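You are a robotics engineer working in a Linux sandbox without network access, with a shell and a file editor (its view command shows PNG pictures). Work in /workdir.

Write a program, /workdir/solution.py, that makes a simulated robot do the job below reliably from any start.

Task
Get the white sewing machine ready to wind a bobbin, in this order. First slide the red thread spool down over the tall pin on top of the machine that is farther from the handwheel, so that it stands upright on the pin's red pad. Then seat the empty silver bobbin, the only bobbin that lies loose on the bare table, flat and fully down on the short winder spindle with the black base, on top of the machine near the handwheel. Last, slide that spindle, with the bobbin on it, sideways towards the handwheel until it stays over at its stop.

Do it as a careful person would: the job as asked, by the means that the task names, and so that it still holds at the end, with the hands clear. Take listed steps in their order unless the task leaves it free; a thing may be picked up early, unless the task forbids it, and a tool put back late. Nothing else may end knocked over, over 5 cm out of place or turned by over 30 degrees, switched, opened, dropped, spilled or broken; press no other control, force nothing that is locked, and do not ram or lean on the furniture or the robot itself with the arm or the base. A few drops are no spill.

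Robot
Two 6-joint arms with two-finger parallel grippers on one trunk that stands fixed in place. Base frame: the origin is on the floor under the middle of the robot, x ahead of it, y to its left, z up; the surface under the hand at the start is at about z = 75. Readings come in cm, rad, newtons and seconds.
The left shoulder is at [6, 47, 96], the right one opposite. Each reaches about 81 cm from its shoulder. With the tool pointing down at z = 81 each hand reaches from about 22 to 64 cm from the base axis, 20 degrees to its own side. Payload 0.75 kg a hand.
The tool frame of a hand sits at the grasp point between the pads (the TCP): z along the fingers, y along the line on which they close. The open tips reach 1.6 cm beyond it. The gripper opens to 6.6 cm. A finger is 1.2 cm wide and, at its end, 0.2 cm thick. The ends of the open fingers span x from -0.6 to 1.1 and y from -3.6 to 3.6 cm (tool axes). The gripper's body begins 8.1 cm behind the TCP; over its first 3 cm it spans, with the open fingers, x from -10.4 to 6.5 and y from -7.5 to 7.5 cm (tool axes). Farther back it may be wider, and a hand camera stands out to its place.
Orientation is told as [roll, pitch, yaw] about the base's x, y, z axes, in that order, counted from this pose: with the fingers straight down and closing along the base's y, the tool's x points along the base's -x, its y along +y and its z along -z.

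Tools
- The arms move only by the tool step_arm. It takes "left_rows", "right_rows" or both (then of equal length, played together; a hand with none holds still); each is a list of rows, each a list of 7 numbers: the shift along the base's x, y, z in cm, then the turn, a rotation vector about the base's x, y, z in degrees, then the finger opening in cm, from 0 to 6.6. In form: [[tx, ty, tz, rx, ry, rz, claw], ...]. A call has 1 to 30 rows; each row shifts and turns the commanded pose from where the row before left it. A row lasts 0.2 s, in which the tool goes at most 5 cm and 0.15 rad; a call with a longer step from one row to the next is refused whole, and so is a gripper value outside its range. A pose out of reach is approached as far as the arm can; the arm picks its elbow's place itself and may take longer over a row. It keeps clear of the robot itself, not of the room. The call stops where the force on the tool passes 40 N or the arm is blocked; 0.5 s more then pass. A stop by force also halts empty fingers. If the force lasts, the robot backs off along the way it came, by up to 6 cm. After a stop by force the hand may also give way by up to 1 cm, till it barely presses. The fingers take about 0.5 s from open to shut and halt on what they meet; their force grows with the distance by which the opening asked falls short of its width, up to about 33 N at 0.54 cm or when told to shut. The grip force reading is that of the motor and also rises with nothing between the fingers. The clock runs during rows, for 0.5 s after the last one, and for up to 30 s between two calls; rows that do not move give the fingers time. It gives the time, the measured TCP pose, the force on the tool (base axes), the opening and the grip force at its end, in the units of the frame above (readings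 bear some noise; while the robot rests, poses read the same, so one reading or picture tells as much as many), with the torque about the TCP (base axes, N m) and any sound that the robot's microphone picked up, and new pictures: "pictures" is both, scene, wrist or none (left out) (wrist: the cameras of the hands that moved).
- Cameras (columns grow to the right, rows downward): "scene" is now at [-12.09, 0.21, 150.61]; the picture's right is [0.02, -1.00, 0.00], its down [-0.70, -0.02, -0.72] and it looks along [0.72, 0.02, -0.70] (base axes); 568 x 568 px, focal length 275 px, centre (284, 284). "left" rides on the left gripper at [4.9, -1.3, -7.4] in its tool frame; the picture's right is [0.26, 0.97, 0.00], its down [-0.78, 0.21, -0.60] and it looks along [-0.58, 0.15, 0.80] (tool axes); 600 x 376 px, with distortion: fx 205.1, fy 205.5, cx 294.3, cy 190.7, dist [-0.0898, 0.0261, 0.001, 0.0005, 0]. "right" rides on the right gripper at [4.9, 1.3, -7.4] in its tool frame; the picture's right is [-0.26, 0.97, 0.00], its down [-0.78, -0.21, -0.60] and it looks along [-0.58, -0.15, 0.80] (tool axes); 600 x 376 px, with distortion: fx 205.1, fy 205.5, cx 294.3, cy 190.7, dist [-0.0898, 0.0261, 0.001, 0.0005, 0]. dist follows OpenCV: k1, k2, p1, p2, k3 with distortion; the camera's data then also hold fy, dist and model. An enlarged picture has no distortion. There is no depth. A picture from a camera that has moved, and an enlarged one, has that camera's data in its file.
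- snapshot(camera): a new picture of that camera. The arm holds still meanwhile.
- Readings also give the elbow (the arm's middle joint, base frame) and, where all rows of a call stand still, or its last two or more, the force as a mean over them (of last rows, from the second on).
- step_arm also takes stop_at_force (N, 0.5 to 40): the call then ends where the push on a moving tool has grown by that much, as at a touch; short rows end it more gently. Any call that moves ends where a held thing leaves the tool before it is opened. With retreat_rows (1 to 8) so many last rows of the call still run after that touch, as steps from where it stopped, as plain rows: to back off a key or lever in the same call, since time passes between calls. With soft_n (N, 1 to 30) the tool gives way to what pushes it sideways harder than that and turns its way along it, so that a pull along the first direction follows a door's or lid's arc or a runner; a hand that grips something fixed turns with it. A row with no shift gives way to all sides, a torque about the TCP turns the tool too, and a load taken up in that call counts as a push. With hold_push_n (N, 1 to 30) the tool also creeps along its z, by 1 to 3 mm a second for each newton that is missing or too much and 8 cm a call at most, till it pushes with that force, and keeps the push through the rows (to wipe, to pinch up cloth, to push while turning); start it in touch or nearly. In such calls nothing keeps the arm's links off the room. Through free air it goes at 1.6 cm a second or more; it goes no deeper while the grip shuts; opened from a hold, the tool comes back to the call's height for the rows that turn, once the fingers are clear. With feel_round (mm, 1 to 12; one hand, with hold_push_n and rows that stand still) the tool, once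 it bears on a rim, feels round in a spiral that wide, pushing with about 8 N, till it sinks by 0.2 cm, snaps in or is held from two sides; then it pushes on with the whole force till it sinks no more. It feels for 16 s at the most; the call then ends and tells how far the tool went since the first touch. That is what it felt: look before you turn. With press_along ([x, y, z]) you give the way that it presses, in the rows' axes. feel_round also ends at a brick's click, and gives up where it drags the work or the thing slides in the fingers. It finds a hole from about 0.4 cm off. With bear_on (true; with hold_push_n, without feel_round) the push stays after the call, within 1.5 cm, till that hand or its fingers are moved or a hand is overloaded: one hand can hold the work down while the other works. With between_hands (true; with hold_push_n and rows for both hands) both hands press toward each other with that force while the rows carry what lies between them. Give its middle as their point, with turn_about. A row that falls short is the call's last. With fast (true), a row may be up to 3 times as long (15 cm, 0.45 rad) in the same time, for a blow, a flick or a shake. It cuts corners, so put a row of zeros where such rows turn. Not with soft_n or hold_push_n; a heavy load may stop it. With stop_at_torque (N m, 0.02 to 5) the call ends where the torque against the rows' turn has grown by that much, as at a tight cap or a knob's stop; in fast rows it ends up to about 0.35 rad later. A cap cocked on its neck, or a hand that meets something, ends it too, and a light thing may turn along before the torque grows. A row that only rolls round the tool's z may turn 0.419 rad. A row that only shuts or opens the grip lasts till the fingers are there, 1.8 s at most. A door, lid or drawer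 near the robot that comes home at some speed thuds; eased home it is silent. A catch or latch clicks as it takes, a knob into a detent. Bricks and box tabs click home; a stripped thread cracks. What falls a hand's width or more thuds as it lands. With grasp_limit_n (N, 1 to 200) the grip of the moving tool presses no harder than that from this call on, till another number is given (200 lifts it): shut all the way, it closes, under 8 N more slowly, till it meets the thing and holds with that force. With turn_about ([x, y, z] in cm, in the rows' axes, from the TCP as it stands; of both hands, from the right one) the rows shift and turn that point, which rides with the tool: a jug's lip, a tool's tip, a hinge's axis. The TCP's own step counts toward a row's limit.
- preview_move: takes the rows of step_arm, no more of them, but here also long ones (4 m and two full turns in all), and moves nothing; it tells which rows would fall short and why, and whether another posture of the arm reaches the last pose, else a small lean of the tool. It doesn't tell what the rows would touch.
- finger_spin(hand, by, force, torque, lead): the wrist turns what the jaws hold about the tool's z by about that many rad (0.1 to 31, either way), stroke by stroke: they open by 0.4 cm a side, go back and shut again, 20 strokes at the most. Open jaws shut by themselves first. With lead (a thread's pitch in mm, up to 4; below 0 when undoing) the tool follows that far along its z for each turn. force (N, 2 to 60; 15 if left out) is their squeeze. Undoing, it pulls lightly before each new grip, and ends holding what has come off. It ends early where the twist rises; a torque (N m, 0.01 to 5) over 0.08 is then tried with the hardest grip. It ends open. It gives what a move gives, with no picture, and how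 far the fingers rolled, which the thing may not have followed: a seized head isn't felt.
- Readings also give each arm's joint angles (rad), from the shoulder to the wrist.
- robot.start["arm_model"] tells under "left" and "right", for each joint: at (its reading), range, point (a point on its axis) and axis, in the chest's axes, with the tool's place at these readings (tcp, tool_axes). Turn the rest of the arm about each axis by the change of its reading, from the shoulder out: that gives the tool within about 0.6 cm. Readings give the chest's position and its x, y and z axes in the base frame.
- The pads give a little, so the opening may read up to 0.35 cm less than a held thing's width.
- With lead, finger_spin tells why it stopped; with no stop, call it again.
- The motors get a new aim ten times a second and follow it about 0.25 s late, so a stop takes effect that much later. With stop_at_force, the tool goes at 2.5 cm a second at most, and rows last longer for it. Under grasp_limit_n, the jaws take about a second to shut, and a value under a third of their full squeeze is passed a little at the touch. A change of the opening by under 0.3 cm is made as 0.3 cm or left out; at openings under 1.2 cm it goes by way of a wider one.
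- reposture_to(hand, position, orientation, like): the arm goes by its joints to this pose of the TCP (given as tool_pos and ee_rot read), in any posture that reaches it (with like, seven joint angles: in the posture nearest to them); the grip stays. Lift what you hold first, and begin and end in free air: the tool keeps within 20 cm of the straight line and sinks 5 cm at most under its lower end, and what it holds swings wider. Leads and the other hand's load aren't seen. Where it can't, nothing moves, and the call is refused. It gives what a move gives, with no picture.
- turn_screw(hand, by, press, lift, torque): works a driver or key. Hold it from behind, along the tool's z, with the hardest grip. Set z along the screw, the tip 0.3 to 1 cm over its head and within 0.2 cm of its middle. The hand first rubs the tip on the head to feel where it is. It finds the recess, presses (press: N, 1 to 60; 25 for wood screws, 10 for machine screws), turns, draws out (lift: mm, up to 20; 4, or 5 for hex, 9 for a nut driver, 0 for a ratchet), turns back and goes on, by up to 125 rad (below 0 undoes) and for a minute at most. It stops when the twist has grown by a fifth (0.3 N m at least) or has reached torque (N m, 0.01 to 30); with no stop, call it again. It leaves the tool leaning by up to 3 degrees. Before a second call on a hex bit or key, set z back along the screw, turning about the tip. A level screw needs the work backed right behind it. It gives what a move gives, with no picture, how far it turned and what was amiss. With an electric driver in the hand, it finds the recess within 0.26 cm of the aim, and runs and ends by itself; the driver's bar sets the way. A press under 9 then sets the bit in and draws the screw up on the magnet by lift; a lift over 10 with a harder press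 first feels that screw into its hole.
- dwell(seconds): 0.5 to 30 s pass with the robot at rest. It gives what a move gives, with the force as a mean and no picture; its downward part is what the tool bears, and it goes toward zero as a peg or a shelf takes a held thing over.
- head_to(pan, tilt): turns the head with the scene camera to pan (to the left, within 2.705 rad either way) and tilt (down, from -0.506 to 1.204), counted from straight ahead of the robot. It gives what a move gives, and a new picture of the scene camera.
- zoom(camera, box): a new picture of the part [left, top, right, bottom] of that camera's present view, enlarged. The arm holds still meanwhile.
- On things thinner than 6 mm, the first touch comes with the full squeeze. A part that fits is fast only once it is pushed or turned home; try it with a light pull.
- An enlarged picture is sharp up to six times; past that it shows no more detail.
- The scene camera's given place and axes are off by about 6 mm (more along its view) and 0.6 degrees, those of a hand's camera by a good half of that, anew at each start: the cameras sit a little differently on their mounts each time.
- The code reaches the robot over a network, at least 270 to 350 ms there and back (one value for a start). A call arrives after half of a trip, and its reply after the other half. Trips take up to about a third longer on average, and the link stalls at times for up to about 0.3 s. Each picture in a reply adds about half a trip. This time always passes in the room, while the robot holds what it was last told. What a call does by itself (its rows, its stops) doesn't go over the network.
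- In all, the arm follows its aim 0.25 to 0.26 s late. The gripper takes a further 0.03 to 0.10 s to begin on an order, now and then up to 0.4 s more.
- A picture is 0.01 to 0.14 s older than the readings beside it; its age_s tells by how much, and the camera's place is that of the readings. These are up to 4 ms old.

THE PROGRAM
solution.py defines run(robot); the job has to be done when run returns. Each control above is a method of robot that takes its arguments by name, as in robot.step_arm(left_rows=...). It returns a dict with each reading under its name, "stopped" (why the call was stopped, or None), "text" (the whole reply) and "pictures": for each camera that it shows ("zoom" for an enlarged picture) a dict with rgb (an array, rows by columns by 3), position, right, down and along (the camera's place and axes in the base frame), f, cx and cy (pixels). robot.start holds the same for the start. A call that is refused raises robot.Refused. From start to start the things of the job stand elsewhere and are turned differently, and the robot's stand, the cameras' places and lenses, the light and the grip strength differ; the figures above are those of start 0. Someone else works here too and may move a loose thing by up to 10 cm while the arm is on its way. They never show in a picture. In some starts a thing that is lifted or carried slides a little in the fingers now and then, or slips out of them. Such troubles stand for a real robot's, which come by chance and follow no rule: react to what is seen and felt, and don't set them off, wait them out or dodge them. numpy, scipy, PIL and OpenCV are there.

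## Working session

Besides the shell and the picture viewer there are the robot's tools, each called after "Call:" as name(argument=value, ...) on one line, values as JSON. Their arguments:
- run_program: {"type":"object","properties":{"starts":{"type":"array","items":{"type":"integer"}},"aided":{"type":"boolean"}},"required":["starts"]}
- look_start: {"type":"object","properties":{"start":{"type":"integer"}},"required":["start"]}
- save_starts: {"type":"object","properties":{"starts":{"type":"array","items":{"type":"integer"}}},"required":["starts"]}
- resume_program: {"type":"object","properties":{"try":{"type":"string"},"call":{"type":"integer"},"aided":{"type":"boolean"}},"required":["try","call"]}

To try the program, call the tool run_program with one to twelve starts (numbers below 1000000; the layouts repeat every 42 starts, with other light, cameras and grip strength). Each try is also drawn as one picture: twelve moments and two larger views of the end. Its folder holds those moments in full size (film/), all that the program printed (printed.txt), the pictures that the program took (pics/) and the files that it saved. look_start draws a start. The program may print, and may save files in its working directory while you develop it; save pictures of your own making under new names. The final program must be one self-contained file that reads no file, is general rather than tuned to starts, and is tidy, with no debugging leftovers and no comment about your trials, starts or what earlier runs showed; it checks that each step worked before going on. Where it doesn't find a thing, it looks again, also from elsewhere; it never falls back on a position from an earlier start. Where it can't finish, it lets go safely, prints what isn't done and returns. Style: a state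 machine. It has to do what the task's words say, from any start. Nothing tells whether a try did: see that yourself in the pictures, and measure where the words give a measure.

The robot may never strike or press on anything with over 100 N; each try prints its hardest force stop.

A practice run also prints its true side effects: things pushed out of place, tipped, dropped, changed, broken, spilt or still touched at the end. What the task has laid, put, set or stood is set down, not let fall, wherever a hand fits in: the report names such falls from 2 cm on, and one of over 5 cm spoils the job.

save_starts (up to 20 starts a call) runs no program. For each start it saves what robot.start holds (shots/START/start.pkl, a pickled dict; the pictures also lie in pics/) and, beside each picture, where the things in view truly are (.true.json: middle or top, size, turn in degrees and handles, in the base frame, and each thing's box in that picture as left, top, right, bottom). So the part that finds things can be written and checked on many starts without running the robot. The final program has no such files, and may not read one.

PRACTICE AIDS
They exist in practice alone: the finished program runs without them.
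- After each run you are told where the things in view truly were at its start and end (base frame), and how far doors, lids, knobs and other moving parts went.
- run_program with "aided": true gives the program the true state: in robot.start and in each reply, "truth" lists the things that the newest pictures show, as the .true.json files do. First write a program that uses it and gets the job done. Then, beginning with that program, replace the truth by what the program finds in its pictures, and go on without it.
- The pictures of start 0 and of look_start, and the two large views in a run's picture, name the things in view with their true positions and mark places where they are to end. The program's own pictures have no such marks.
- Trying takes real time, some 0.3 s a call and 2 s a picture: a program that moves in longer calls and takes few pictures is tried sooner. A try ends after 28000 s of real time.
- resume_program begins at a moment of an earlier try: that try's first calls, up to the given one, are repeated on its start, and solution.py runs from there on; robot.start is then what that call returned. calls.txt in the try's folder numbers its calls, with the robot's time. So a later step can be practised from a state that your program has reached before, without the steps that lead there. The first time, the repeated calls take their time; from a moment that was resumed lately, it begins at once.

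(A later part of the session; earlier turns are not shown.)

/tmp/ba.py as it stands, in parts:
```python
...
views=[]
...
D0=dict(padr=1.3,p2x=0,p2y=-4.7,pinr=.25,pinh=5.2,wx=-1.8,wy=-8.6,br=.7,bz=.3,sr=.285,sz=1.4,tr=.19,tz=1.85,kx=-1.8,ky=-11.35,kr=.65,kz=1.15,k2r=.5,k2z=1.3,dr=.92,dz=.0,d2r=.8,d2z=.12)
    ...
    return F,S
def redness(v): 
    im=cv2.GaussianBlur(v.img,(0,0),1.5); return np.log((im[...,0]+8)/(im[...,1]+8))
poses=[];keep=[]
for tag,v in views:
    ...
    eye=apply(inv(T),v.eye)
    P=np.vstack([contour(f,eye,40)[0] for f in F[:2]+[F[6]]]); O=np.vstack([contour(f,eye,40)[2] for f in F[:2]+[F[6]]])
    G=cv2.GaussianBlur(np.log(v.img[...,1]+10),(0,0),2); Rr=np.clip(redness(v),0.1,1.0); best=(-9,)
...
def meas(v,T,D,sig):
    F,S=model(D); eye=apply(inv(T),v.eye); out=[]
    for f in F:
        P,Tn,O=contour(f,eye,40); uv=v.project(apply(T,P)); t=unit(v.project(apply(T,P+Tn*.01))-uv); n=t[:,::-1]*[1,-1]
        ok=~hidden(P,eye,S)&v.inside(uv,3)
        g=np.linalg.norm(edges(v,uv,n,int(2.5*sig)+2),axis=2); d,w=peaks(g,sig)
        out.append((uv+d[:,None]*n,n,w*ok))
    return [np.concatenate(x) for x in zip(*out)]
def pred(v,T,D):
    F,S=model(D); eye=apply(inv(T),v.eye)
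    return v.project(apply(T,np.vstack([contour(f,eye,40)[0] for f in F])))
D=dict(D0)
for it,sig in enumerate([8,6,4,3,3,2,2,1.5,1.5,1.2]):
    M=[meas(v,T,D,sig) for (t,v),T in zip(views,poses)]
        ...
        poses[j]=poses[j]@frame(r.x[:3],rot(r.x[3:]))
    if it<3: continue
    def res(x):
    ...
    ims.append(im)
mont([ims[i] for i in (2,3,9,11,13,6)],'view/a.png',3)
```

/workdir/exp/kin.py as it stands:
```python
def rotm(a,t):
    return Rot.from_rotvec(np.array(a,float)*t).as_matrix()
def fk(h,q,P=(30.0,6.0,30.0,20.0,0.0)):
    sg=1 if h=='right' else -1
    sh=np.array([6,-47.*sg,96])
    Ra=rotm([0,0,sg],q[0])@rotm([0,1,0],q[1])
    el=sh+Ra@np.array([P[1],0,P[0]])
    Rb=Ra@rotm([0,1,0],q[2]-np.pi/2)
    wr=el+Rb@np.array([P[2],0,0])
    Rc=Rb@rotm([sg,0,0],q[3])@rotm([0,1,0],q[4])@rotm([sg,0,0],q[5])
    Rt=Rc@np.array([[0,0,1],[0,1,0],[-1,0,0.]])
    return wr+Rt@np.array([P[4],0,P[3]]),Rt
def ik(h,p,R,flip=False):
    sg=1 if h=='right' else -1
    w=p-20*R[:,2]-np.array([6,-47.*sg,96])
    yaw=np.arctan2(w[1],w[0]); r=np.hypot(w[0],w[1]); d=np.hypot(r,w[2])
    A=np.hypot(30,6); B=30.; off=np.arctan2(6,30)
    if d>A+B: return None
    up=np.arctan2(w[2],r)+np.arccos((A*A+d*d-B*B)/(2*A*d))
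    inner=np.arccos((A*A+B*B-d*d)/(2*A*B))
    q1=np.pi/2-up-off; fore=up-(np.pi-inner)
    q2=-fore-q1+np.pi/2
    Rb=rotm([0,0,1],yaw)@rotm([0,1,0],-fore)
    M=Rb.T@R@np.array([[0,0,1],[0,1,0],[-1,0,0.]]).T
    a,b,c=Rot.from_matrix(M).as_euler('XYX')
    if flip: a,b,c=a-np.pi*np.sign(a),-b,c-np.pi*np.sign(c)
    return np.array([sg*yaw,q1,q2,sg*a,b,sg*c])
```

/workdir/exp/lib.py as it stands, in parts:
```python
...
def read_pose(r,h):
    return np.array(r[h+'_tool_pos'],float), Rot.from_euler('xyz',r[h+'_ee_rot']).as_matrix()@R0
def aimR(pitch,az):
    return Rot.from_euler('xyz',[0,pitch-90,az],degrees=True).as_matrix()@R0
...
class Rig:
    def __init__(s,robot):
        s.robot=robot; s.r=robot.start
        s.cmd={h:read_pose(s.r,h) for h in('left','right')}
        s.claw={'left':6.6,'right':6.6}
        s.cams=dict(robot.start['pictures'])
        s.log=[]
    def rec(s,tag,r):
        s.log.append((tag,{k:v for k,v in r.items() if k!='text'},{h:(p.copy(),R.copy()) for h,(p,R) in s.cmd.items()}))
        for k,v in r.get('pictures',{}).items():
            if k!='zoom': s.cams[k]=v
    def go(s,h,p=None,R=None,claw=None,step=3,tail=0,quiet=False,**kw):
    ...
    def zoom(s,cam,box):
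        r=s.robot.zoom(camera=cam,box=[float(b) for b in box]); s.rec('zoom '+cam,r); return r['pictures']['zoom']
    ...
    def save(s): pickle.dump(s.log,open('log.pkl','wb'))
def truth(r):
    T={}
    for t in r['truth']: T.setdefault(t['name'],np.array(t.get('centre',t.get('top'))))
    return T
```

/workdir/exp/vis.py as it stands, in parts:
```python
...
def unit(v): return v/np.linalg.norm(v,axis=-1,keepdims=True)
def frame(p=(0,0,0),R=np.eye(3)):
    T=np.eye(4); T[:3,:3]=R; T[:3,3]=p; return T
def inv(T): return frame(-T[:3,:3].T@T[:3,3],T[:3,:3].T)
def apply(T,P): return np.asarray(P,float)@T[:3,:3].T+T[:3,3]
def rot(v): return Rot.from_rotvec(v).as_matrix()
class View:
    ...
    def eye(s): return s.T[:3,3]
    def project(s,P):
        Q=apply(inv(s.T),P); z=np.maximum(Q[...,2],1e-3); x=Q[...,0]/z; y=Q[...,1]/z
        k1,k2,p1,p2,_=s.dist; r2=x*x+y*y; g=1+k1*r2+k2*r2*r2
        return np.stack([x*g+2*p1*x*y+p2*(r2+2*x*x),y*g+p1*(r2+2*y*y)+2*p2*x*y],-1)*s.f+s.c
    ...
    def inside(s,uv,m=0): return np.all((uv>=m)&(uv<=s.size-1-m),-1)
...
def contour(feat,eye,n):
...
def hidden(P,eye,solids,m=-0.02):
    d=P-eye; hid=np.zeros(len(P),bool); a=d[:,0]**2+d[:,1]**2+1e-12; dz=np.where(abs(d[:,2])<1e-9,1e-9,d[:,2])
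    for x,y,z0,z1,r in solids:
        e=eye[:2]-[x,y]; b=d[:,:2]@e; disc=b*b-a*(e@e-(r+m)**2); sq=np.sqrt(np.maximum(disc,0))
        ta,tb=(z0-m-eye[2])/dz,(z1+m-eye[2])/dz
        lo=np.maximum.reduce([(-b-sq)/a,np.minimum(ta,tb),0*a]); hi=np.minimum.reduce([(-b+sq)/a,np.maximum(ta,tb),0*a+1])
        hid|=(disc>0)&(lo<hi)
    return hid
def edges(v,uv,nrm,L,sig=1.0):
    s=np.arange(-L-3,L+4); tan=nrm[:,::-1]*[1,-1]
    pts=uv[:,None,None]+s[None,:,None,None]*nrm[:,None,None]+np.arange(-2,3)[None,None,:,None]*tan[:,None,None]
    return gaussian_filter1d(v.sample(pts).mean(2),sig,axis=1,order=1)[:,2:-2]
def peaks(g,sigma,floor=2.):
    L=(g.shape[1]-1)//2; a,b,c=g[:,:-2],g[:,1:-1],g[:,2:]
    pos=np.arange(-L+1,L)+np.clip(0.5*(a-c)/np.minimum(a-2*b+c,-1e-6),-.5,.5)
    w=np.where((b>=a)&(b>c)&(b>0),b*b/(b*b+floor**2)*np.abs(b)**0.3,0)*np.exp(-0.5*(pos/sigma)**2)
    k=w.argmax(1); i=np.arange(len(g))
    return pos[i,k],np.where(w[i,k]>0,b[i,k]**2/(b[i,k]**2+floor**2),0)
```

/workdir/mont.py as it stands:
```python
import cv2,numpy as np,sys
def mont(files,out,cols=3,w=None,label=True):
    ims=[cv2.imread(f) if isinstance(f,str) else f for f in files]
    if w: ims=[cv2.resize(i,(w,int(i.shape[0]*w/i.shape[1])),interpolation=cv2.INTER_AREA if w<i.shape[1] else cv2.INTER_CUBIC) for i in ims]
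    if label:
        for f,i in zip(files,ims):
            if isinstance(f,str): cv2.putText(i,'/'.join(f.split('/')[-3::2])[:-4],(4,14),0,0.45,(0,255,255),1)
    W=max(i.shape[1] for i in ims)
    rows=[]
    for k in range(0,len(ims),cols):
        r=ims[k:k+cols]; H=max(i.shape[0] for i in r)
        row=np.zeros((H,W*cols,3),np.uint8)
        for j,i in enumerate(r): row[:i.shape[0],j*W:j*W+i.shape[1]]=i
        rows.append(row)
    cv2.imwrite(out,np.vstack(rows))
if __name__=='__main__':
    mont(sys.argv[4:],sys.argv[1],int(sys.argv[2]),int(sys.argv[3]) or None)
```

View /workdir/view/a.png

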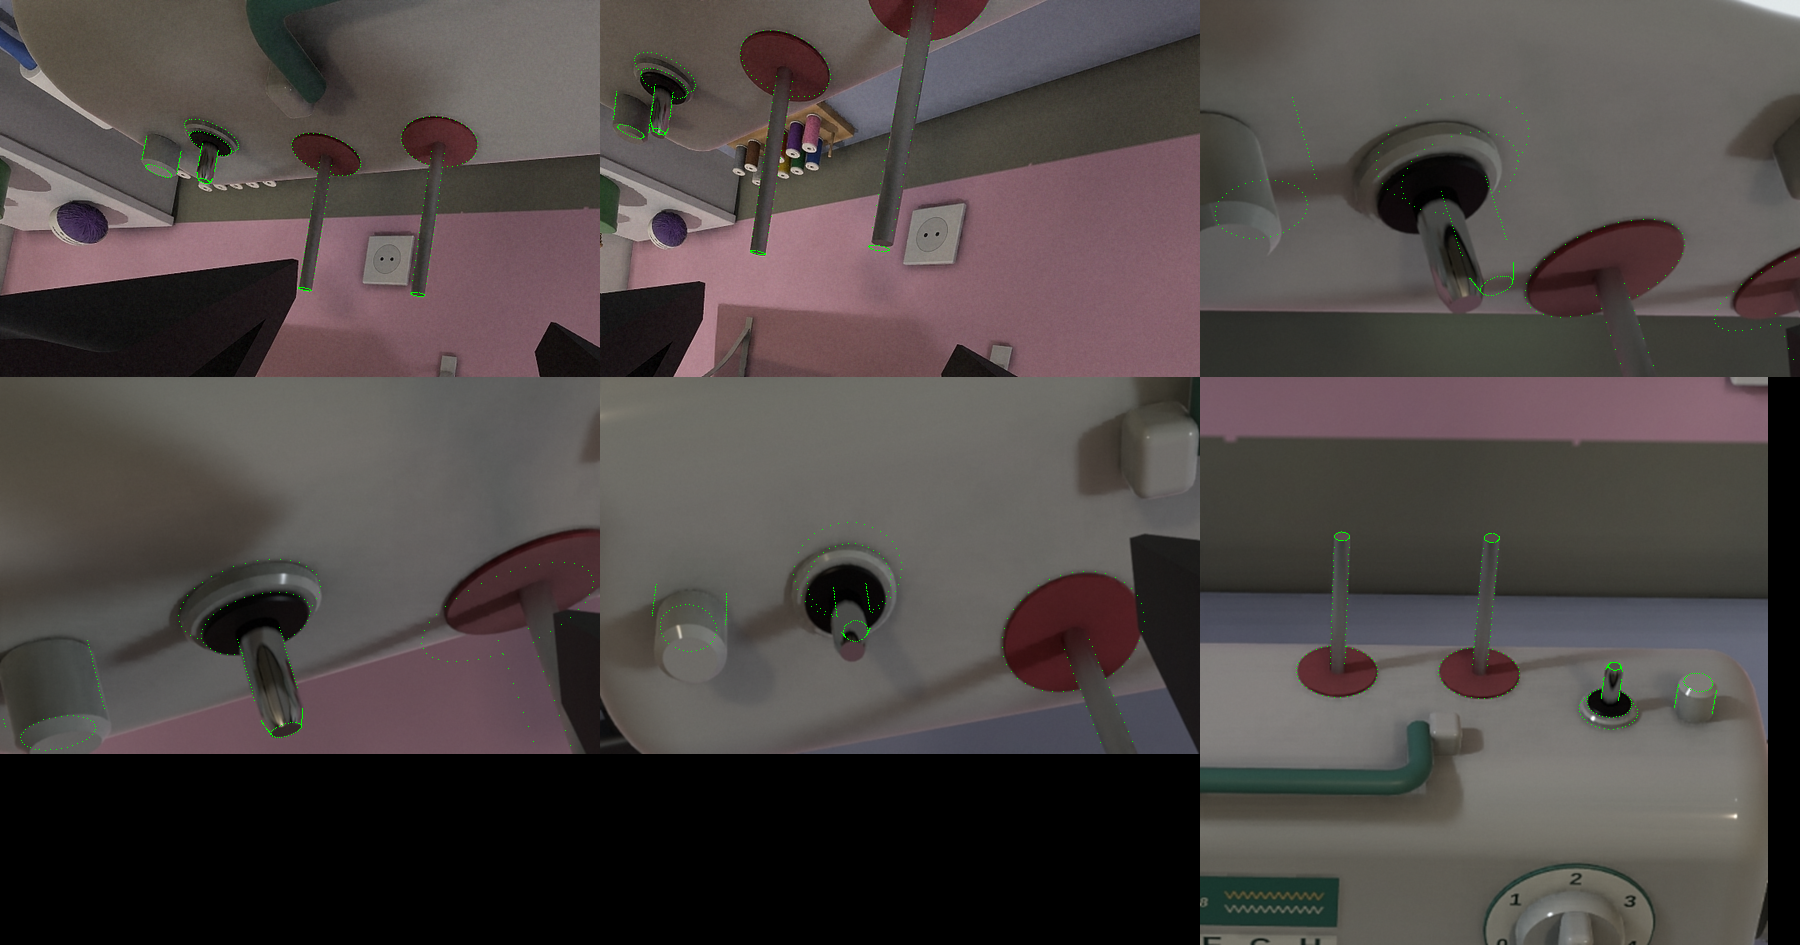

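```bash
cd /workdir; cat >> exp/vis.py <<'E'
def outline(part,eye,n):
    """part=(x,y,z0,r0,z1,r1,which): s sides, t/b silhouette of top/bottom rim, T/B crease"""
    x,y,z0,r0,z1,r1,which=part[:7]; out=[]
    if 's' in which:
        P,Tn,O=contour(('side',x,y,z0,r0,z1,r1),eye,n); out.append((P,Tn,O,np.ones(len(P),bool)))
    for key,z,r,up in (('t',z1,r1,1),('b',z0,r0,-1)):
        if key in which.lower():
            P,Tn,O=contour(('ring',x,y,z,r),eye,n)
            wall=((eye-P)*(O+[0,0,(r0-r1)/(z1-z0)])).sum(1)>0; cap=(eye[2]-z)*up>0
            ok=np.zeros(n,bool)
            if key in which: ok|=wall!=cap
            if key.upper() in which: ok|=wall&cap
            out.append((P,Tn,O,ok))
    return [np.concatenate(a) for a in zip(*out)]
E
python3 - <<'E'
s=open('/tmp/ba.py').read()
a=s.index('D0=dict'); b=s.index('def redness')
s=s[:a]+'''D0=dict(padr=1.3,pt=-.12,p2x=0,p2y=-4.6,pinr=.235,pinh=5.2,wx=-1.8,wy=-8.6,br=.7,bz=.3,bz0=.12,sr=.275,sz=1.45,tr=.19,tz=1.77,kx=-1.8,ky=-11.3,kr=.6,kz=1.05,k2r=.45,k2z=1.2,dr=.92,dz=-.1,kz0=-.1)
fixed=['wy','bz']
names=[k for k in D0 if k not in fixed]
def model(D):
    g=lambda *k:[D[x] if isinstance(x,str) else x for x in k]
    F=[(*g(0,0,'pt','padr',0,'padr'),'tb'),(*g('p2x','p2y','pt','padr',0,'padr'),'tb'),
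       (*g(0,0,0.2,'pinr','pinh','pinr'),'st'),(*g('p2x','p2y',0.2,'pinr','pinh','pinr'),'st'),
       (*g('wx','wy','bz0','br','bz','br'),'tb'),(*g('wx','wy',.35,'sr','sz','sr'),'s'),(*g('wx','wy','sz','sr','tz','tr'),'stT'),
       (*g('kx','ky','kz0','kr','kz','kr'),'sb'),(*g('kx','ky','kz','kr','k2z','k2r'),'tT'),(*g('wx','wy','dz','dr',0.05,'dr'),'b')]
    S=[(f[0],f[1],f[2],f[4],min(f[3],f[5])) for f in F]
    return F,S
'''+s[b:]
s=s.replace("P=np.vstack([contour(f,eye,40)[0] for f in F[:2]+[F[6]]]); O=np.vstack([contour(f,eye,40)[2] for f in F[:2]+[F[6]]])","FF=[('ring',0,0,0,1.3),('ring',0,-4.6,0,1.3),('ring',-1.8,-8.6,.25,.7)]; P=np.vstack([contour(f,eye,40)[0] for f in FF]); O=np.vstack([contour(f,eye,40)[2] for f in FF])")
s=s.replace("P,Tn,O=contour(f,eye,40); uv","P,Tn,O,vis=outline(f,eye,40); uv").replace("ok=~hidden","ok=vis&~hidden").replace("np.vstack([contour(f,eye,40)[0] for f in F])","np.vstack([outline(f,eye,40)[0] for f in F])")
s=s.replace("    if it<3: continue","    if it in(2,3):\n        for a,b in ((9,10),(11,12),(13,14)): poses[a]=poses[b].copy()\n    if it<5: continue").replace("[8,6,4,3,3,2,2,1.5,1.5,1.2]","[8,6,4,3,5,3,3,2,2,1.5,1.5,1.2]")
s=s.replace("poses=[];keep=[]","poses=[];views=views[:13]+[views[11],views[12]]")
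s=s.replace("(2,3,9,11,13,6)","(3,9,11)")
open('/tmp/ba.py','w').write(s)
E
time python3 - < /tmp/ba.py
```

```text
{'padr': 1.296, 'pt': -0.085, 'p2x': -0.054, 'p2y': -4.619, 'pinr': 0.235, 'pinh': 5.199, 'wx': -1.914, 'wy': -8.6, 'br': 0.675, 'bz': 0.3, 'bz0': 0.181, 'sr': 0.274, 'sz': 1.49, 'tr': 0.193, 'tz': 1.702, 'kx': -1.949, 'ky': -11.292, 'kr': 0.584, 'kz': 8.751, 'k2r': 0.402, 'k2z': 1.103, 'dr': 0.917, 'dz': -0.093, 'kz0': -0.07}
zoom left [-0.247  0.351  0.746] [-2.422  1.88   2.07 ] 0.17480581253766297
zoom left [-0.228  0.328  0.724] [-2.521  1.978  2.02 ] 0.18575683236121826
zoom left [-0.539  0.34   0.128] [-2.915  1.714 -0.574] 0.7960605174303002
zoom left [-0.226  0.491  0.527] [-2.539  1.827  2.088] 0.19419378042222038
zoom left [-0.444 -0.289  0.31 ] [-1.704  1.792  0.016] 0.1851737201213635
zoom left [-0.191 -0.419 -0.018] [-3.297 -0.663 -0.752] 0.29844522476197155
zoom scene [0.151 0.307 0.876] [-0.092  0.537  0.692] 0.1905730515718398
zoom scene [0.39  0.292 0.628] [-0.281 -3.314  0.674] 0.37790545821192106
zoom right [ 0.827 -0.331 -1.378] [-4.557 -3.482  4.804] 0.3067987561225617
zoom right [ 1.338 -0.45  -1.115] [-5.196 -2.776 -1.9  ] 0.6317058205604575
zoom right [ 0.405 -0.211 -1.131] [-4.967 -3.297  4.689] 0.23793241381646257
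zoom right [ 0.696 -0.562 -0.525] [-5.512 -1.606  2.255] 0.3373275101185121
zoom right [ 1.161 -0.651 -0.527] [-6.061 -3.242 -0.152] 0.48468628525733914
zoom right [ 0.696 -0.562 -0.525] [-5.512 -1.605  2.256] 0.3290849328040768
zoom right [ 1.163 -0.651 -0.527] [-6.067 -3.254 -0.164] 0.44551572203637313
real	0m35.056s
user	0m38.795s
sys	0m0.316s
```

```bash
cd /workdir
cat > exp/e3.py <<'E'
def run(robot):
    g=Rig(robot); T=truth(robot.start)
    pin=T['left spool pin']
    h='left'
    g.go(h,[36,20,120],aimR(35,-51),quiet=True)
    g.go(h,pin+[0,0,9.5],quiet=True)
    q0=ik(h,*g.cmd[h])
    def path(Q,tag,pic=True):
        rows=[]; p0,Ra=g.cmd[h]
        for q in Q:
            p,R=fk(h,q); rows.append([*(p-p0).tolist(),*Rot.from_matrix(R@Ra.T).as_rotvec(degrees=True).tolist(),6.6]); p0,Ra=p,R
        g.cmd[h]=(p0,Ra); r=robot.step_arm(left_rows=rows); g.rec('go '+tag,r)
        if pic: g.zoom(h,[160,0,460,188])
    g.zoom(h,[160,0,460,188])
    for k in range(12): path([q0+np.array([1,1,-1,1,1,1])*0.0007*(k+1)*0+np.array([1,0,0,0,0,0])*0.001*(k+1)],'j1')
    q1=q0+[0.012,0,0,0,0,0]
    for k in range(8): path([q1+np.array([0,0,-1,0,0,0])*0.001*(k+1)],'j3')
    for k in range(5):
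        a=np.array([.02,-.05,-.04,.02,-.02,.02])
        path([q0+a*t for t in (.5,1,1,.8,.6,.4,.2,.1,0,0)],'rep')
    rng=np.random.default_rng(0)
    band=np.array([.004,.016,.010,.003,.005,.004])
    for k in range(8):
        q=q0+rng.normal(0,0.003,6)
        path([q+band*1.7*(1-i/12)*(-1)**i for i in range(12) for _ in range(2)]+[q],'dither')
    for k in range(2):
        r=robot.dwell(seconds=10); g.rec('go dwell',r); g.zoom(h,[160,0,460,188])
    g.save()
E
cat exp/lib.py exp/kin.py exp/e3.py > solution.py
```

```text
(no output)
```

Call:
run_program(starts=[0], aided=true)

```text
start 0: the program crashed; ended at 52 s after 54 calls; force stops 0; side effects: none; picture: runs/008_start0/film.png
truly, at the start (base frame, cm): thread spool middle [31.1, 18.2, 77.4], turned 136.0 degrees; left spool pin top [45.1, -1.8, 104.6], turned -90.0 degrees; empty bobbin middle [27.2, -23.7, 75.6], turned 99.0 degrees; winder bobbin seat top [43.3, -10.4, 104.9], turned -90.0 degrees; tension dial middle [40.3, 16.4, 99.0], turned to 60.0 degrees (shut 0.0, open 160.0); handwheel middle [43.3, -17.1, 99.0], turned to -0.0 degrees (shut 0.0, open 360.0); thread spool middle [36.0, 36.0, 77.4], turned -90.0 degrees; tailors chalk middle [28.3, -55.0, 75.3], turned -90.0 degrees; length dial middle [37.9, -9.3, 99.3], turned to 110.0 degrees (shut 0.0, open 220.0); stubby screwdriver middle [28.0, 60.0, 76.6], turned -90.0 degrees; button middle [44.0, -45.5, 75.2], turned -30.0 degrees; lint brush middle [20.0, 60.1, 75.3], turned -90.0 degrees; button middle [46.5, -51.5, 75.2], turned -60.0 degrees
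truly, at the end (base frame, cm): thread spool middle [31.1, 18.2, 77.4], turned 136.0 degrees; left spool pin top [45.1, -1.8, 104.6], turned -90.0 degrees; empty bobbin middle [27.2, -23.7, 75.6], turned 99.0 degrees; winder bobbin seat top [43.3, -10.4, 104.9], turned -90.0 degrees; bobbin winder middle [43.3, -10.4, 104.6], slid to 0.0 (shut 0.0, open 0.8); carrying handle middle [39.6, 2.5, 105.0], turned to -0.0 degrees (shut 0.0, open 90.0); winder spindle middle [43.3, -10.4, 105.3], turned to -0.0 degrees (shut 0.0, open 360.0); length dial middle [37.9, -9.3, 99.3], turned to 110.0 degrees (shut 0.0, open 220.0); handwheel middle [43.3, -17.1, 99.0], turned to -0.0 degrees (shut 0.0, open 360.0); tension dial middle [40.3, 16.4, 99.0], turned to 60.0 degrees (shut 0.0, open 160.0); sewing machine middle [42.0, 3.0, 92.4], turned -90.0 degrees; pattern dial middle [36.7, -9.3, 90.0], turned to 0.0 degrees (shut 0.0, open 280.0); reverse lever middle [36.9, -9.3, 85.3], slid to -0.0 (shut 0.0, open 1.1); hemmer foot middle [41.5, 13.9, 83.3], turned -98.0 degrees; feed dogs middle [43.3, 15.0, 82.9], slid to -0.0 (shut -0.4, open 0.4); power switch middle [40.5, -16.4, 79.7], turned to -12.0 degrees (shut -12.0, open 12.0)
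truly, parts that move: tension dial turns from 0 (shut) to 160 (open) degrees: 60 at the start, 60 to 60 on the way, 60 at the end; handwheel turns from 0 (shut) to 360 (open) degrees: -0 at the start, -0 to -0 on the way, -0 at the end; length dial turns from 0 (shut) to 220 (open) degrees: 110 at the start, 110 to 110 on the way, 110 at the end; carrying handle turns from 0 (shut) to 90 (open) degrees: -0 at the start, -0 to -0 on the way, -0 at the end; feed dogs slides from -4 (shut) to 4 (open) mm: -0 at the start, -0 to -0 on the way, -0 at the end; pattern dial turns from 0 (shut) to 280 (open) degrees: 0 at the start, 0 to 0 on the way, 0 at the end; reverse lever slides from 0 (shut) to 11 (open) mm: -0 at the start, -0 to -0 on the way, -0 at the end; power switch turns from -12 (shut) to 12 (open) degrees: -12 at the start, -12 to -12 on the way, -12 at the end
Traceback (most recent call last):
  File "solution.py", line 111, in run
    path([q+band*1.7*(1-i/12)*(-1)**i for i in range(12) for _ in range(2)]+[q],'dither')
    ~~~~^^^^^^^^^^^^^^^^^^^^^^^^^^^^^^^^^^^^^^^^^^^^^^^^^^^^^^^^^^^^^^^^^^^^^^^^^^^^^^^^^
  File "solution.py", line 98, in path
    g.cmd[h]=(p0,Ra); r=robot.step_arm(left_rows=rows); g.rec('go '+tag,r)
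                        ~~~~~~~~~~~~~~^^^^^^^^^^^^^^^^
Refused: row 3 steps farther than a row can; nothing moved
```

```bash
cd /workdir; sed -i 's/band=np.array(\[.004,.016,.010,.003,.005,.004\])/band=np.array([.004,.016,-.010,.003,.005,.004])/' exp/e3.py; cat exp/lib.py exp/kin.py exp/e3.py > solution.py
```

```text
(no output)
```

Call:
run_program(starts=[0], aided=true)

```text
start 0: the program ran to its end; ended at 125 s after 73 calls; force stops 0; side effects: none; picture: runs/009_start0/film.png
truly, at the start (base frame, cm): thread spool middle [31.1, 18.2, 77.4], turned 136.0 degrees; left spool pin top [45.1, -1.8, 104.6], turned -90.0 degrees; empty bobbin middle [27.2, -23.7, 75.6], turned 99.0 degrees; winder bobbin seat top [43.3, -10.4, 104.9], turned -90.0 degrees; tension dial middle [40.3, 16.4, 99.0], turned to 60.0 degrees (shut 0.0, open 160.0); handwheel middle [43.3, -17.1, 99.0], turned to -0.0 degrees (shut 0.0, open 360.0); thread spool middle [36.0, 36.0, 77.4], turned -90.0 degrees; tailors chalk middle [28.3, -55.0, 75.3], turned -90.0 degrees; length dial middle [37.9, -9.3, 99.3], turned to 110.0 degrees (shut 0.0, open 220.0); stubby screwdriver middle [28.0, 60.0, 76.6], turned -90.0 degrees; button middle [44.0, -45.5, 75.2], turned -30.0 degrees; lint brush middle [20.0, 60.1, 75.3], turned -90.0 degrees; button middle [46.5, -51.5, 75.2], turned -60.0 degrees
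truly, at the end (base frame, cm): thread spool middle [31.1, 18.2, 77.4], turned 136.0 degrees; left spool pin top [45.1, -1.8, 104.6], turned -90.0 degrees; empty bobbin middle [27.2, -23.7, 75.6], turned 99.0 degrees; winder bobbin seat top [43.3, -10.4, 104.9], turned -90.0 degrees; bobbin winder middle [43.3, -10.4, 104.6], slid to 0.0 (shut 0.0, open 0.8); carrying handle middle [39.6, 2.5, 105.0], turned to -0.0 degrees (shut 0.0, open 90.0); winder spindle middle [43.3, -10.4, 105.3], turned to -0.0 degrees (shut 0.0, open 360.0); length dial middle [37.9, -9.3, 99.3], turned to 110.0 degrees (shut 0.0, open 220.0); handwheel middle [43.3, -17.1, 99.0], turned to -0.0 degrees (shut 0.0, open 360.0); sewing machine middle [42.0, 3.0, 92.4], turned -90.0 degrees; tension dial middle [40.3, 16.4, 99.0], turned to 60.0 degrees (shut 0.0, open 160.0); pattern dial middle [36.7, -9.3, 90.0], turned to 0.0 degrees (shut 0.0, open 280.0); reverse lever middle [36.9, -9.3, 85.3], slid to -0.0 (shut 0.0, open 1.1); hemmer foot middle [41.5, 13.9, 83.3], turned -98.0 degrees; feed dogs middle [43.3, 15.0, 82.9], slid to -0.0 (shut -0.4, open 0.4); power switch middle [40.5, -16.4, 79.7], turned to -12.0 degrees (shut -12.0, open 12.0)
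truly, parts that move: tension dial turns from 0 (shut) to 160 (open) degrees: 60 at the start, 60 to 60 on the way, 60 at the end; handwheel turns from 0 (shut) to 360 (open) degrees: -0 at the start, -0 to -0 on the way, -0 at the end; length dial turns from 0 (shut) to 220 (open) degrees: 110 at the start, 110 to 110 on the way, 110 at the end; carrying handle turns from 0 (shut) to 90 (open) degrees: -0 at the start, -0 to -0 on the way, -0 at the end; feed dogs slides from -4 (shut) to 4 (open) mm: -0 at the start, -0 to -0 on the way, -0 at the end; pattern dial turns from 0 (shut) to 280 (open) degrees: 0 at the start, 0 to 0 on the way, 0 at the end; reverse lever slides from 0 (shut) to 11 (open) mm: -0 at the start, -0 to -0 on the way, -0 at the end; power switch turns from -12 (shut) to 12 (open) degrees: -12 at the start, -12 to -12 on the way, -12 at the end
```

```bash
cd /workdir; cat > /tmp/a.py <<'E'
exec(open('exp/lib.py').read()); exec(open('exp/kin.py').read()); exec(open('exp/vis.py').read())
from scipy.optimize import least_squares
np.set_printoptions(suppress=True,linewidth=170,precision=2)
L=pickle.load(open('runs/009_start0/log.pkl','rb'))
F=[(0,0,-.09,1.3,0,1.3,'tb'),(0,-4.6,-.09,1.3,0,1.3,'tb'),(0,0,.2,.235,5.2,.235,'st'),(0,-4.6,.2,.235,5.2,.235,'st'),(-1.8,-8.6,.18,.68,.3,.68,'tb'),(-1.8,-8.6,.35,.275,1.49,.275,'s')]
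S=[(f[0],f[1],f[2],f[4],min(f[3],f[5])) for f in F]
def fit(v,T,sigs):
    for sig in sigs:
        eye=apply(inv(T),v.eye); A=[]
        for k,f in enumerate(F):
            if sig>6 and k in(2,3,5): continue
            P,Tn,O,vis=outline(f,eye,60); uv=v.project(apply(T,P)); t=unit(v.project(apply(T,P+Tn*.01))-uv); n=t[:,::-1]*[1,-1]
            n*=np.sign(((v.project(apply(T,P+O*.01))-uv)*n).sum(1))[:,None]
            ok=vis&~hidden(P,eye,S)&v.inside(uv,3); e=edges(v,uv,n,int(2.5*sig)+2)
            g=e@[-1,.7,.3]*1.5 if k<2 and sig>3 else e.sum(2)/1.7 if k==4 else np.linalg.norm(e,axis=2)
            d,w=peaks(g,sig); A.append((P,uv+d[:,None]*n,n,w*ok))
        P,U,N,W=[np.concatenate(a) for a in zip(*A)]
        r=least_squares(lambda x:np.r_[((v.project(apply(T@frame(x[:3],rot(x[3:])),P))-U)*N).sum(1)*W,x[:3]*sig/2,x[3:]*10*sig],np.zeros(6),loss='cauchy',f_scale=sig/3)
        T=T@frame(r.x[:3],rot(r.x[3:]))
    return T,np.median(abs(r.fun[:-6][W>.3]))
T=frame([45.1-.2,-1.8+.4,104.6+.6],rot(np.radians([-2.5,1.8,2])))
for tag,r,c in L:
    if tag.startswith('go'): last=(tag,r,c); continue
    v=View(r['pictures']['zoom']); T,e=fit(v,T,[15,10,6,4,3,2,1.5,1.2])
    tg,r,c=last; p,R=read_pose(r,'left'); qc=ik('left',*c['left']); true=apply(inv(T),p)
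    print(f'{tg:10s}',np.round(np.delete(r['left_joint angles'],2)*1000).astype(int),np.round((np.delete(r['left_joint angles'],2)-qc)*1000).astype(int),'true',true,'true-read',true-p+[45.1,-1.8,104.6],Rot.from_matrix(T[:3,:3]).as_rotvec(degrees=True),round(e,2))
E
python3 - < /tmp/a.py
```

```text
go left    [ 895  360 1112  -10  719   14] [ -2  -8  34  -1 -17   4] true [-0.07 -0.47  8.19] true-read [ 0.02 -0.76 -0.61] [-2.65  1.81  1.1 ] 0.25
go j1      [ 897  367 1100  -12  723   16] [ -1  -1  22  -3 -13   6] true [-0.02 -0.62  8.24] true-read [ 0.01 -0.73 -0.6 ] [-2.64  1.83  1.11] 0.26
go j1      [ 899  367 1098  -14  723   17] [  0  -1  20  -5 -13   7] true [-0.02 -0.66  8.27] true-read [ 0.03 -0.73 -0.6 ] [-2.65  1.8   1.12] 0.23
go j1      [ 901  368 1098  -16  723   19] [  1   0  20  -7 -13   9] true [-0.08 -0.74  8.27] true-read [ 0.02 -0.75 -0.6 ] [-2.63  1.84  1.13] 0.23
go j1      [ 901  368 1098   -5  723   12] [  0   0  20   4 -13   2] true [-0.21 -0.85  8.22] true-read [ 0.02 -0.73 -0.62] [-2.64  1.79  1.14] 0.24
go j1      [ 901  368 1098   -5  723   10] [ -1   0  20   4 -13   0] true [-0.22 -0.87  8.19] true-read [ 0.02 -0.73 -0.62] [-2.64  1.81  1.13] 0.23
go j1      [ 901  368 1098   -5  723   10] [ -2   0  20   4 -13   0] true [-0.21 -0.89  8.19] true-read [ 0.03 -0.74 -0.62] [-2.64  1.79  1.15] 0.24
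go j1      [ 902  368 1096   -7  723   10] [ -2   0  18   2 -13   0] true [-0.26 -0.93  8.22] true-read [ 0.03 -0.76 -0.62] [-2.65  1.78  1.13] 0.22
go j1      [ 904  370 1096   -9  723   12] [ -1   2  18   0 -13   2] true [-0.31 -0.97  8.2 ] true-read [ 0.03 -0.75 -0.63] [-2.64  1.81  1.15] 0.25
go j1      [ 904  370 1096  -10  723   14] [ -2   2  18  -1 -13   4] true [-0.38 -1.04  8.21] true-read [ 0.01 -0.76 -0.62] [-2.62  1.84  1.15] 0.23
go j1      [ 906  370 1094  -12  723   17] [ -1   2  16  -3 -13   7] true [-0.43 -1.09  8.2 ] true-read [ 0.01 -0.76 -0.62] [-2.64  1.83  1.11] 0.24
go j1      [ 908  370 1094  -12  723   17] [  0   2  16  -3 -13   7] true [-0.44 -1.11  8.22] true-read [ 0.02 -0.75 -0.61] [-2.62  1.81  1.14] 0.22
go j1      [ 908  370 1094  -14  723   19] [ -1   2  16  -5 -13   9] true [-0.49 -1.16  8.21] true-read [ 0.02 -0.75 -0.61] [-2.62  1.83  1.14] 0.22
go j3      [ 909  372 1098  -10  717   12] [  0   4  21  -1 -19   2] true [-0.53 -1.22  8.11] true-read [ 0.   -0.76 -0.63] [-2.61  1.82  1.18] 0.24
go j3      [ 909  372 1098  -10  717   12] [  0   4  22  -1 -19   2] true [-0.53 -1.23  8.08] true-read [ 0.01 -0.76 -0.63] [-2.61  1.82  1.16] 0.24
go j3      [ 909  372 1098  -10  717   12] [  0   4  23  -1 -19   2] true [-0.55 -1.24  8.07] true-read [ 0.   -0.76 -0.62] [-2.61  1.85  1.17] 0.24
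go j3      [ 909  372 1098  -10  717   12] [  0   4  24  -1 -19   2] true [-0.55 -1.25  8.06] true-read [ 0.01 -0.76 -0.63] [-2.61  1.82  1.17] 0.21
go j3      [ 909  372 1096  -10  723   12] [  0   4  23  -1 -13   2] true [-0.57 -1.24  8.05] true-read [-0.01 -0.75 -0.62] [-2.61  1.81  1.14] 0.23
go j3      [ 909  372 1094  -10  723   12] [  0   4  22  -1 -13   2] true [-0.56 -1.26  8.1 ] true-read [ 0.   -0.75 -0.62] [-2.61  1.81  1.14] 0.23
go j3      [ 909  372 1093  -10  724   12] [  0   4  22  -1 -12   2] true [-0.58 -1.26  8.18] true-read [-0.01 -0.74 -0.6 ] [-2.63  1.84  1.14] 0.23
go j3      [ 909  372 1089  -10  726   12] [  0   4  19  -1 -10   2] true [-0.53 -1.27  8.24] true-read [ 0.03 -0.76 -0.6 ] [-2.64  1.81  1.13] 0.22
go rep     [ 901  363 1093   -3  717    9] [  4  -5  15   6 -19  -1] true [-0.24 -0.89  8.84] true-read [ 0.03 -0.76 -0.59] [-2.58  1.83  1.12] 0.24
go rep     [ 902  363 1091  -10  719   12] [  5  -5  13  -1 -17   2] true [-0.29 -0.91  8.89] true-read [-0.01 -0.73 -0.67] [-2.2   2.22  1.28] 0.34
go rep     [ 902  367 1087  -16  726   16] [  5  -1   9  -7 -10   6] true [-0.24 -0.85  8.74] true-read [-0.01 -0.73 -0.61] [-2.61  1.85  1.08] 0.25
go rep     [ 902  365 1093  -10  724   14] [  5  -3  15  -1 -12   4] true [-0.27 -0.86  8.63] true-read [ 0.04 -0.73 -0.6 ] [-2.61  1.8   1.13] 0.22
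go rep     [ 904  367 1091   -9  728   14] [ 7 -1 13  0 -8  4] true [-0.33 -0.94  8.48] true-read [ 0.01 -0.77 -0.63] [-2.64  1.8   1.14] 0.23
go dither  [ 901  384 1098  -10  728   16] [ 3 17 18 -2 -6  5] true [-0.08 -1.01  7.22] true-read [-0.   -0.75 -0.61] [-2.62  1.81  1.12] 0.23
go dither  [ 904  389 1093  -17  724   14] [  3  18  17  -5 -10   3] true [-0.03 -1.16  7.09] true-read [-0.01 -0.74 -0.62] [-2.64  1.78  1.13] 0.22
go dither  [ 894  386 1089  -23  726   19] [  4  19  14 -12  -8  10] true [ 0.46 -0.71  7.49] true-read [ 0.01 -0.75 -0.59] [-2.67  1.71  1.12] 0.23
go dither  [ 899  389 1091   -7  728   14] [ 1 18 13 -3 -6  3] true [ 0.05 -1.12  7.15] true-read [ 0.   -0.74 -0.61] [-2.65  1.8   1.12] 0.23
go dither  [ 902  389 1089  -14  721   14] [  2  21  13  -3 -13   3] true [ 0.06 -1.19  7.27] true-read [ 0.02 -0.74 -0.63] [-2.63  1.78  1.16] 0.23
go dither  [ 897  384 1094  -12  724   17] [  3  17  16  -5 -12   6] true [ 0.23 -0.86  7.34] true-read [ 0.05 -0.75 -0.61] [-2.65  1.76  1.14] 0.26
go dither  [ 895  386 1094   -7  726   16] [ 0 19 13 -3 -6  1] true [ 0.15 -0.9   7.27] true-read [-0.01 -0.75 -0.6 ] [-2.65  1.84  1.13] 0.26
go dither  [ 902  389 1093  -14  735   23] [ 1 19 14 -4 -5  7] true [-0.08 -1.04  6.93] true-read [ 0.   -0.73 -0.62] [-2.63  1.79  1.08] 0.22
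go dwell   [ 902  387 1091  -14  735   23] [ 1 17 12 -4 -5  7] true [-0.09 -1.05  7.14] true-read [ 0.01 -0.71 -0.6 ] [-2.64  1.79  1.08] 0.23
go dwell   [ 904  387 1089  -14  735   23] [ 3 17 10 -4 -5  7] true [-0.12 -1.05  7.22] true-read [ 0.01 -0.73 -0.6 ] [-2.63  1.79  1.09] 0.24
```

```bash
cd /workdir
cat > exp/e4.py <<'E'
def run(robot):
    g=Rig(robot)
    if abs(robot.start['head pan, tilt'][0]-0.024)<1e-3 and robot.start['pictures']['scene']['f']<280:
        h='left'; p0,Ra=g.cmd[h]
        def test(x,y,pitch,az,claw=4.4):
            R=aimR(pitch,az); rv=Rot.from_matrix(R@Ra.T).as_rotvec(degrees=True)
            rows=[[x-p0[0],y-p0[1],-10,*rv.tolist(),claw],[0,0,90-(p0[2]-10),0,0,0,claw]]+[[0,0,-.5,0,0,0,claw]]*28
            r=robot.preview_move(left_rows=[[float(a) for a in b] for b in rows]); print(x,y,pitch,az,r['text'][:230].replace('left hand would fall short','').replace('(1 is at the shoulder)',''))
        for x in (16,20,22,24,26): test(x,10,90,0)
        for x in (22,24,26): test(x,10,90,-90)
        for x in (26,28,30,32): test(x,10,35,-90)
        for x in (26,28,30): test(x,22,55,-45)
        for y in (66,70,74): test(10,y,90,90)
        for p,a in ((60,-90),(60,-120),(110,0),(90,-170),(35,-130),(35,-150)): test(21,20,p,a)
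    for claw in (6.6,4.4,2.2):
        R=aimR(60,0)
        g.go('left',R=R,claw=claw,tail=3,quiet=True); g.go('right',R=R,claw=claw,tail=3,quiet=True)
        for h in('left','right'): g.zoom(h,[150,100,450,288])
    g.save()
E
cat exp/lib.py exp/kin.py exp/e4.py > solution.py
```

```text
(no output)
```

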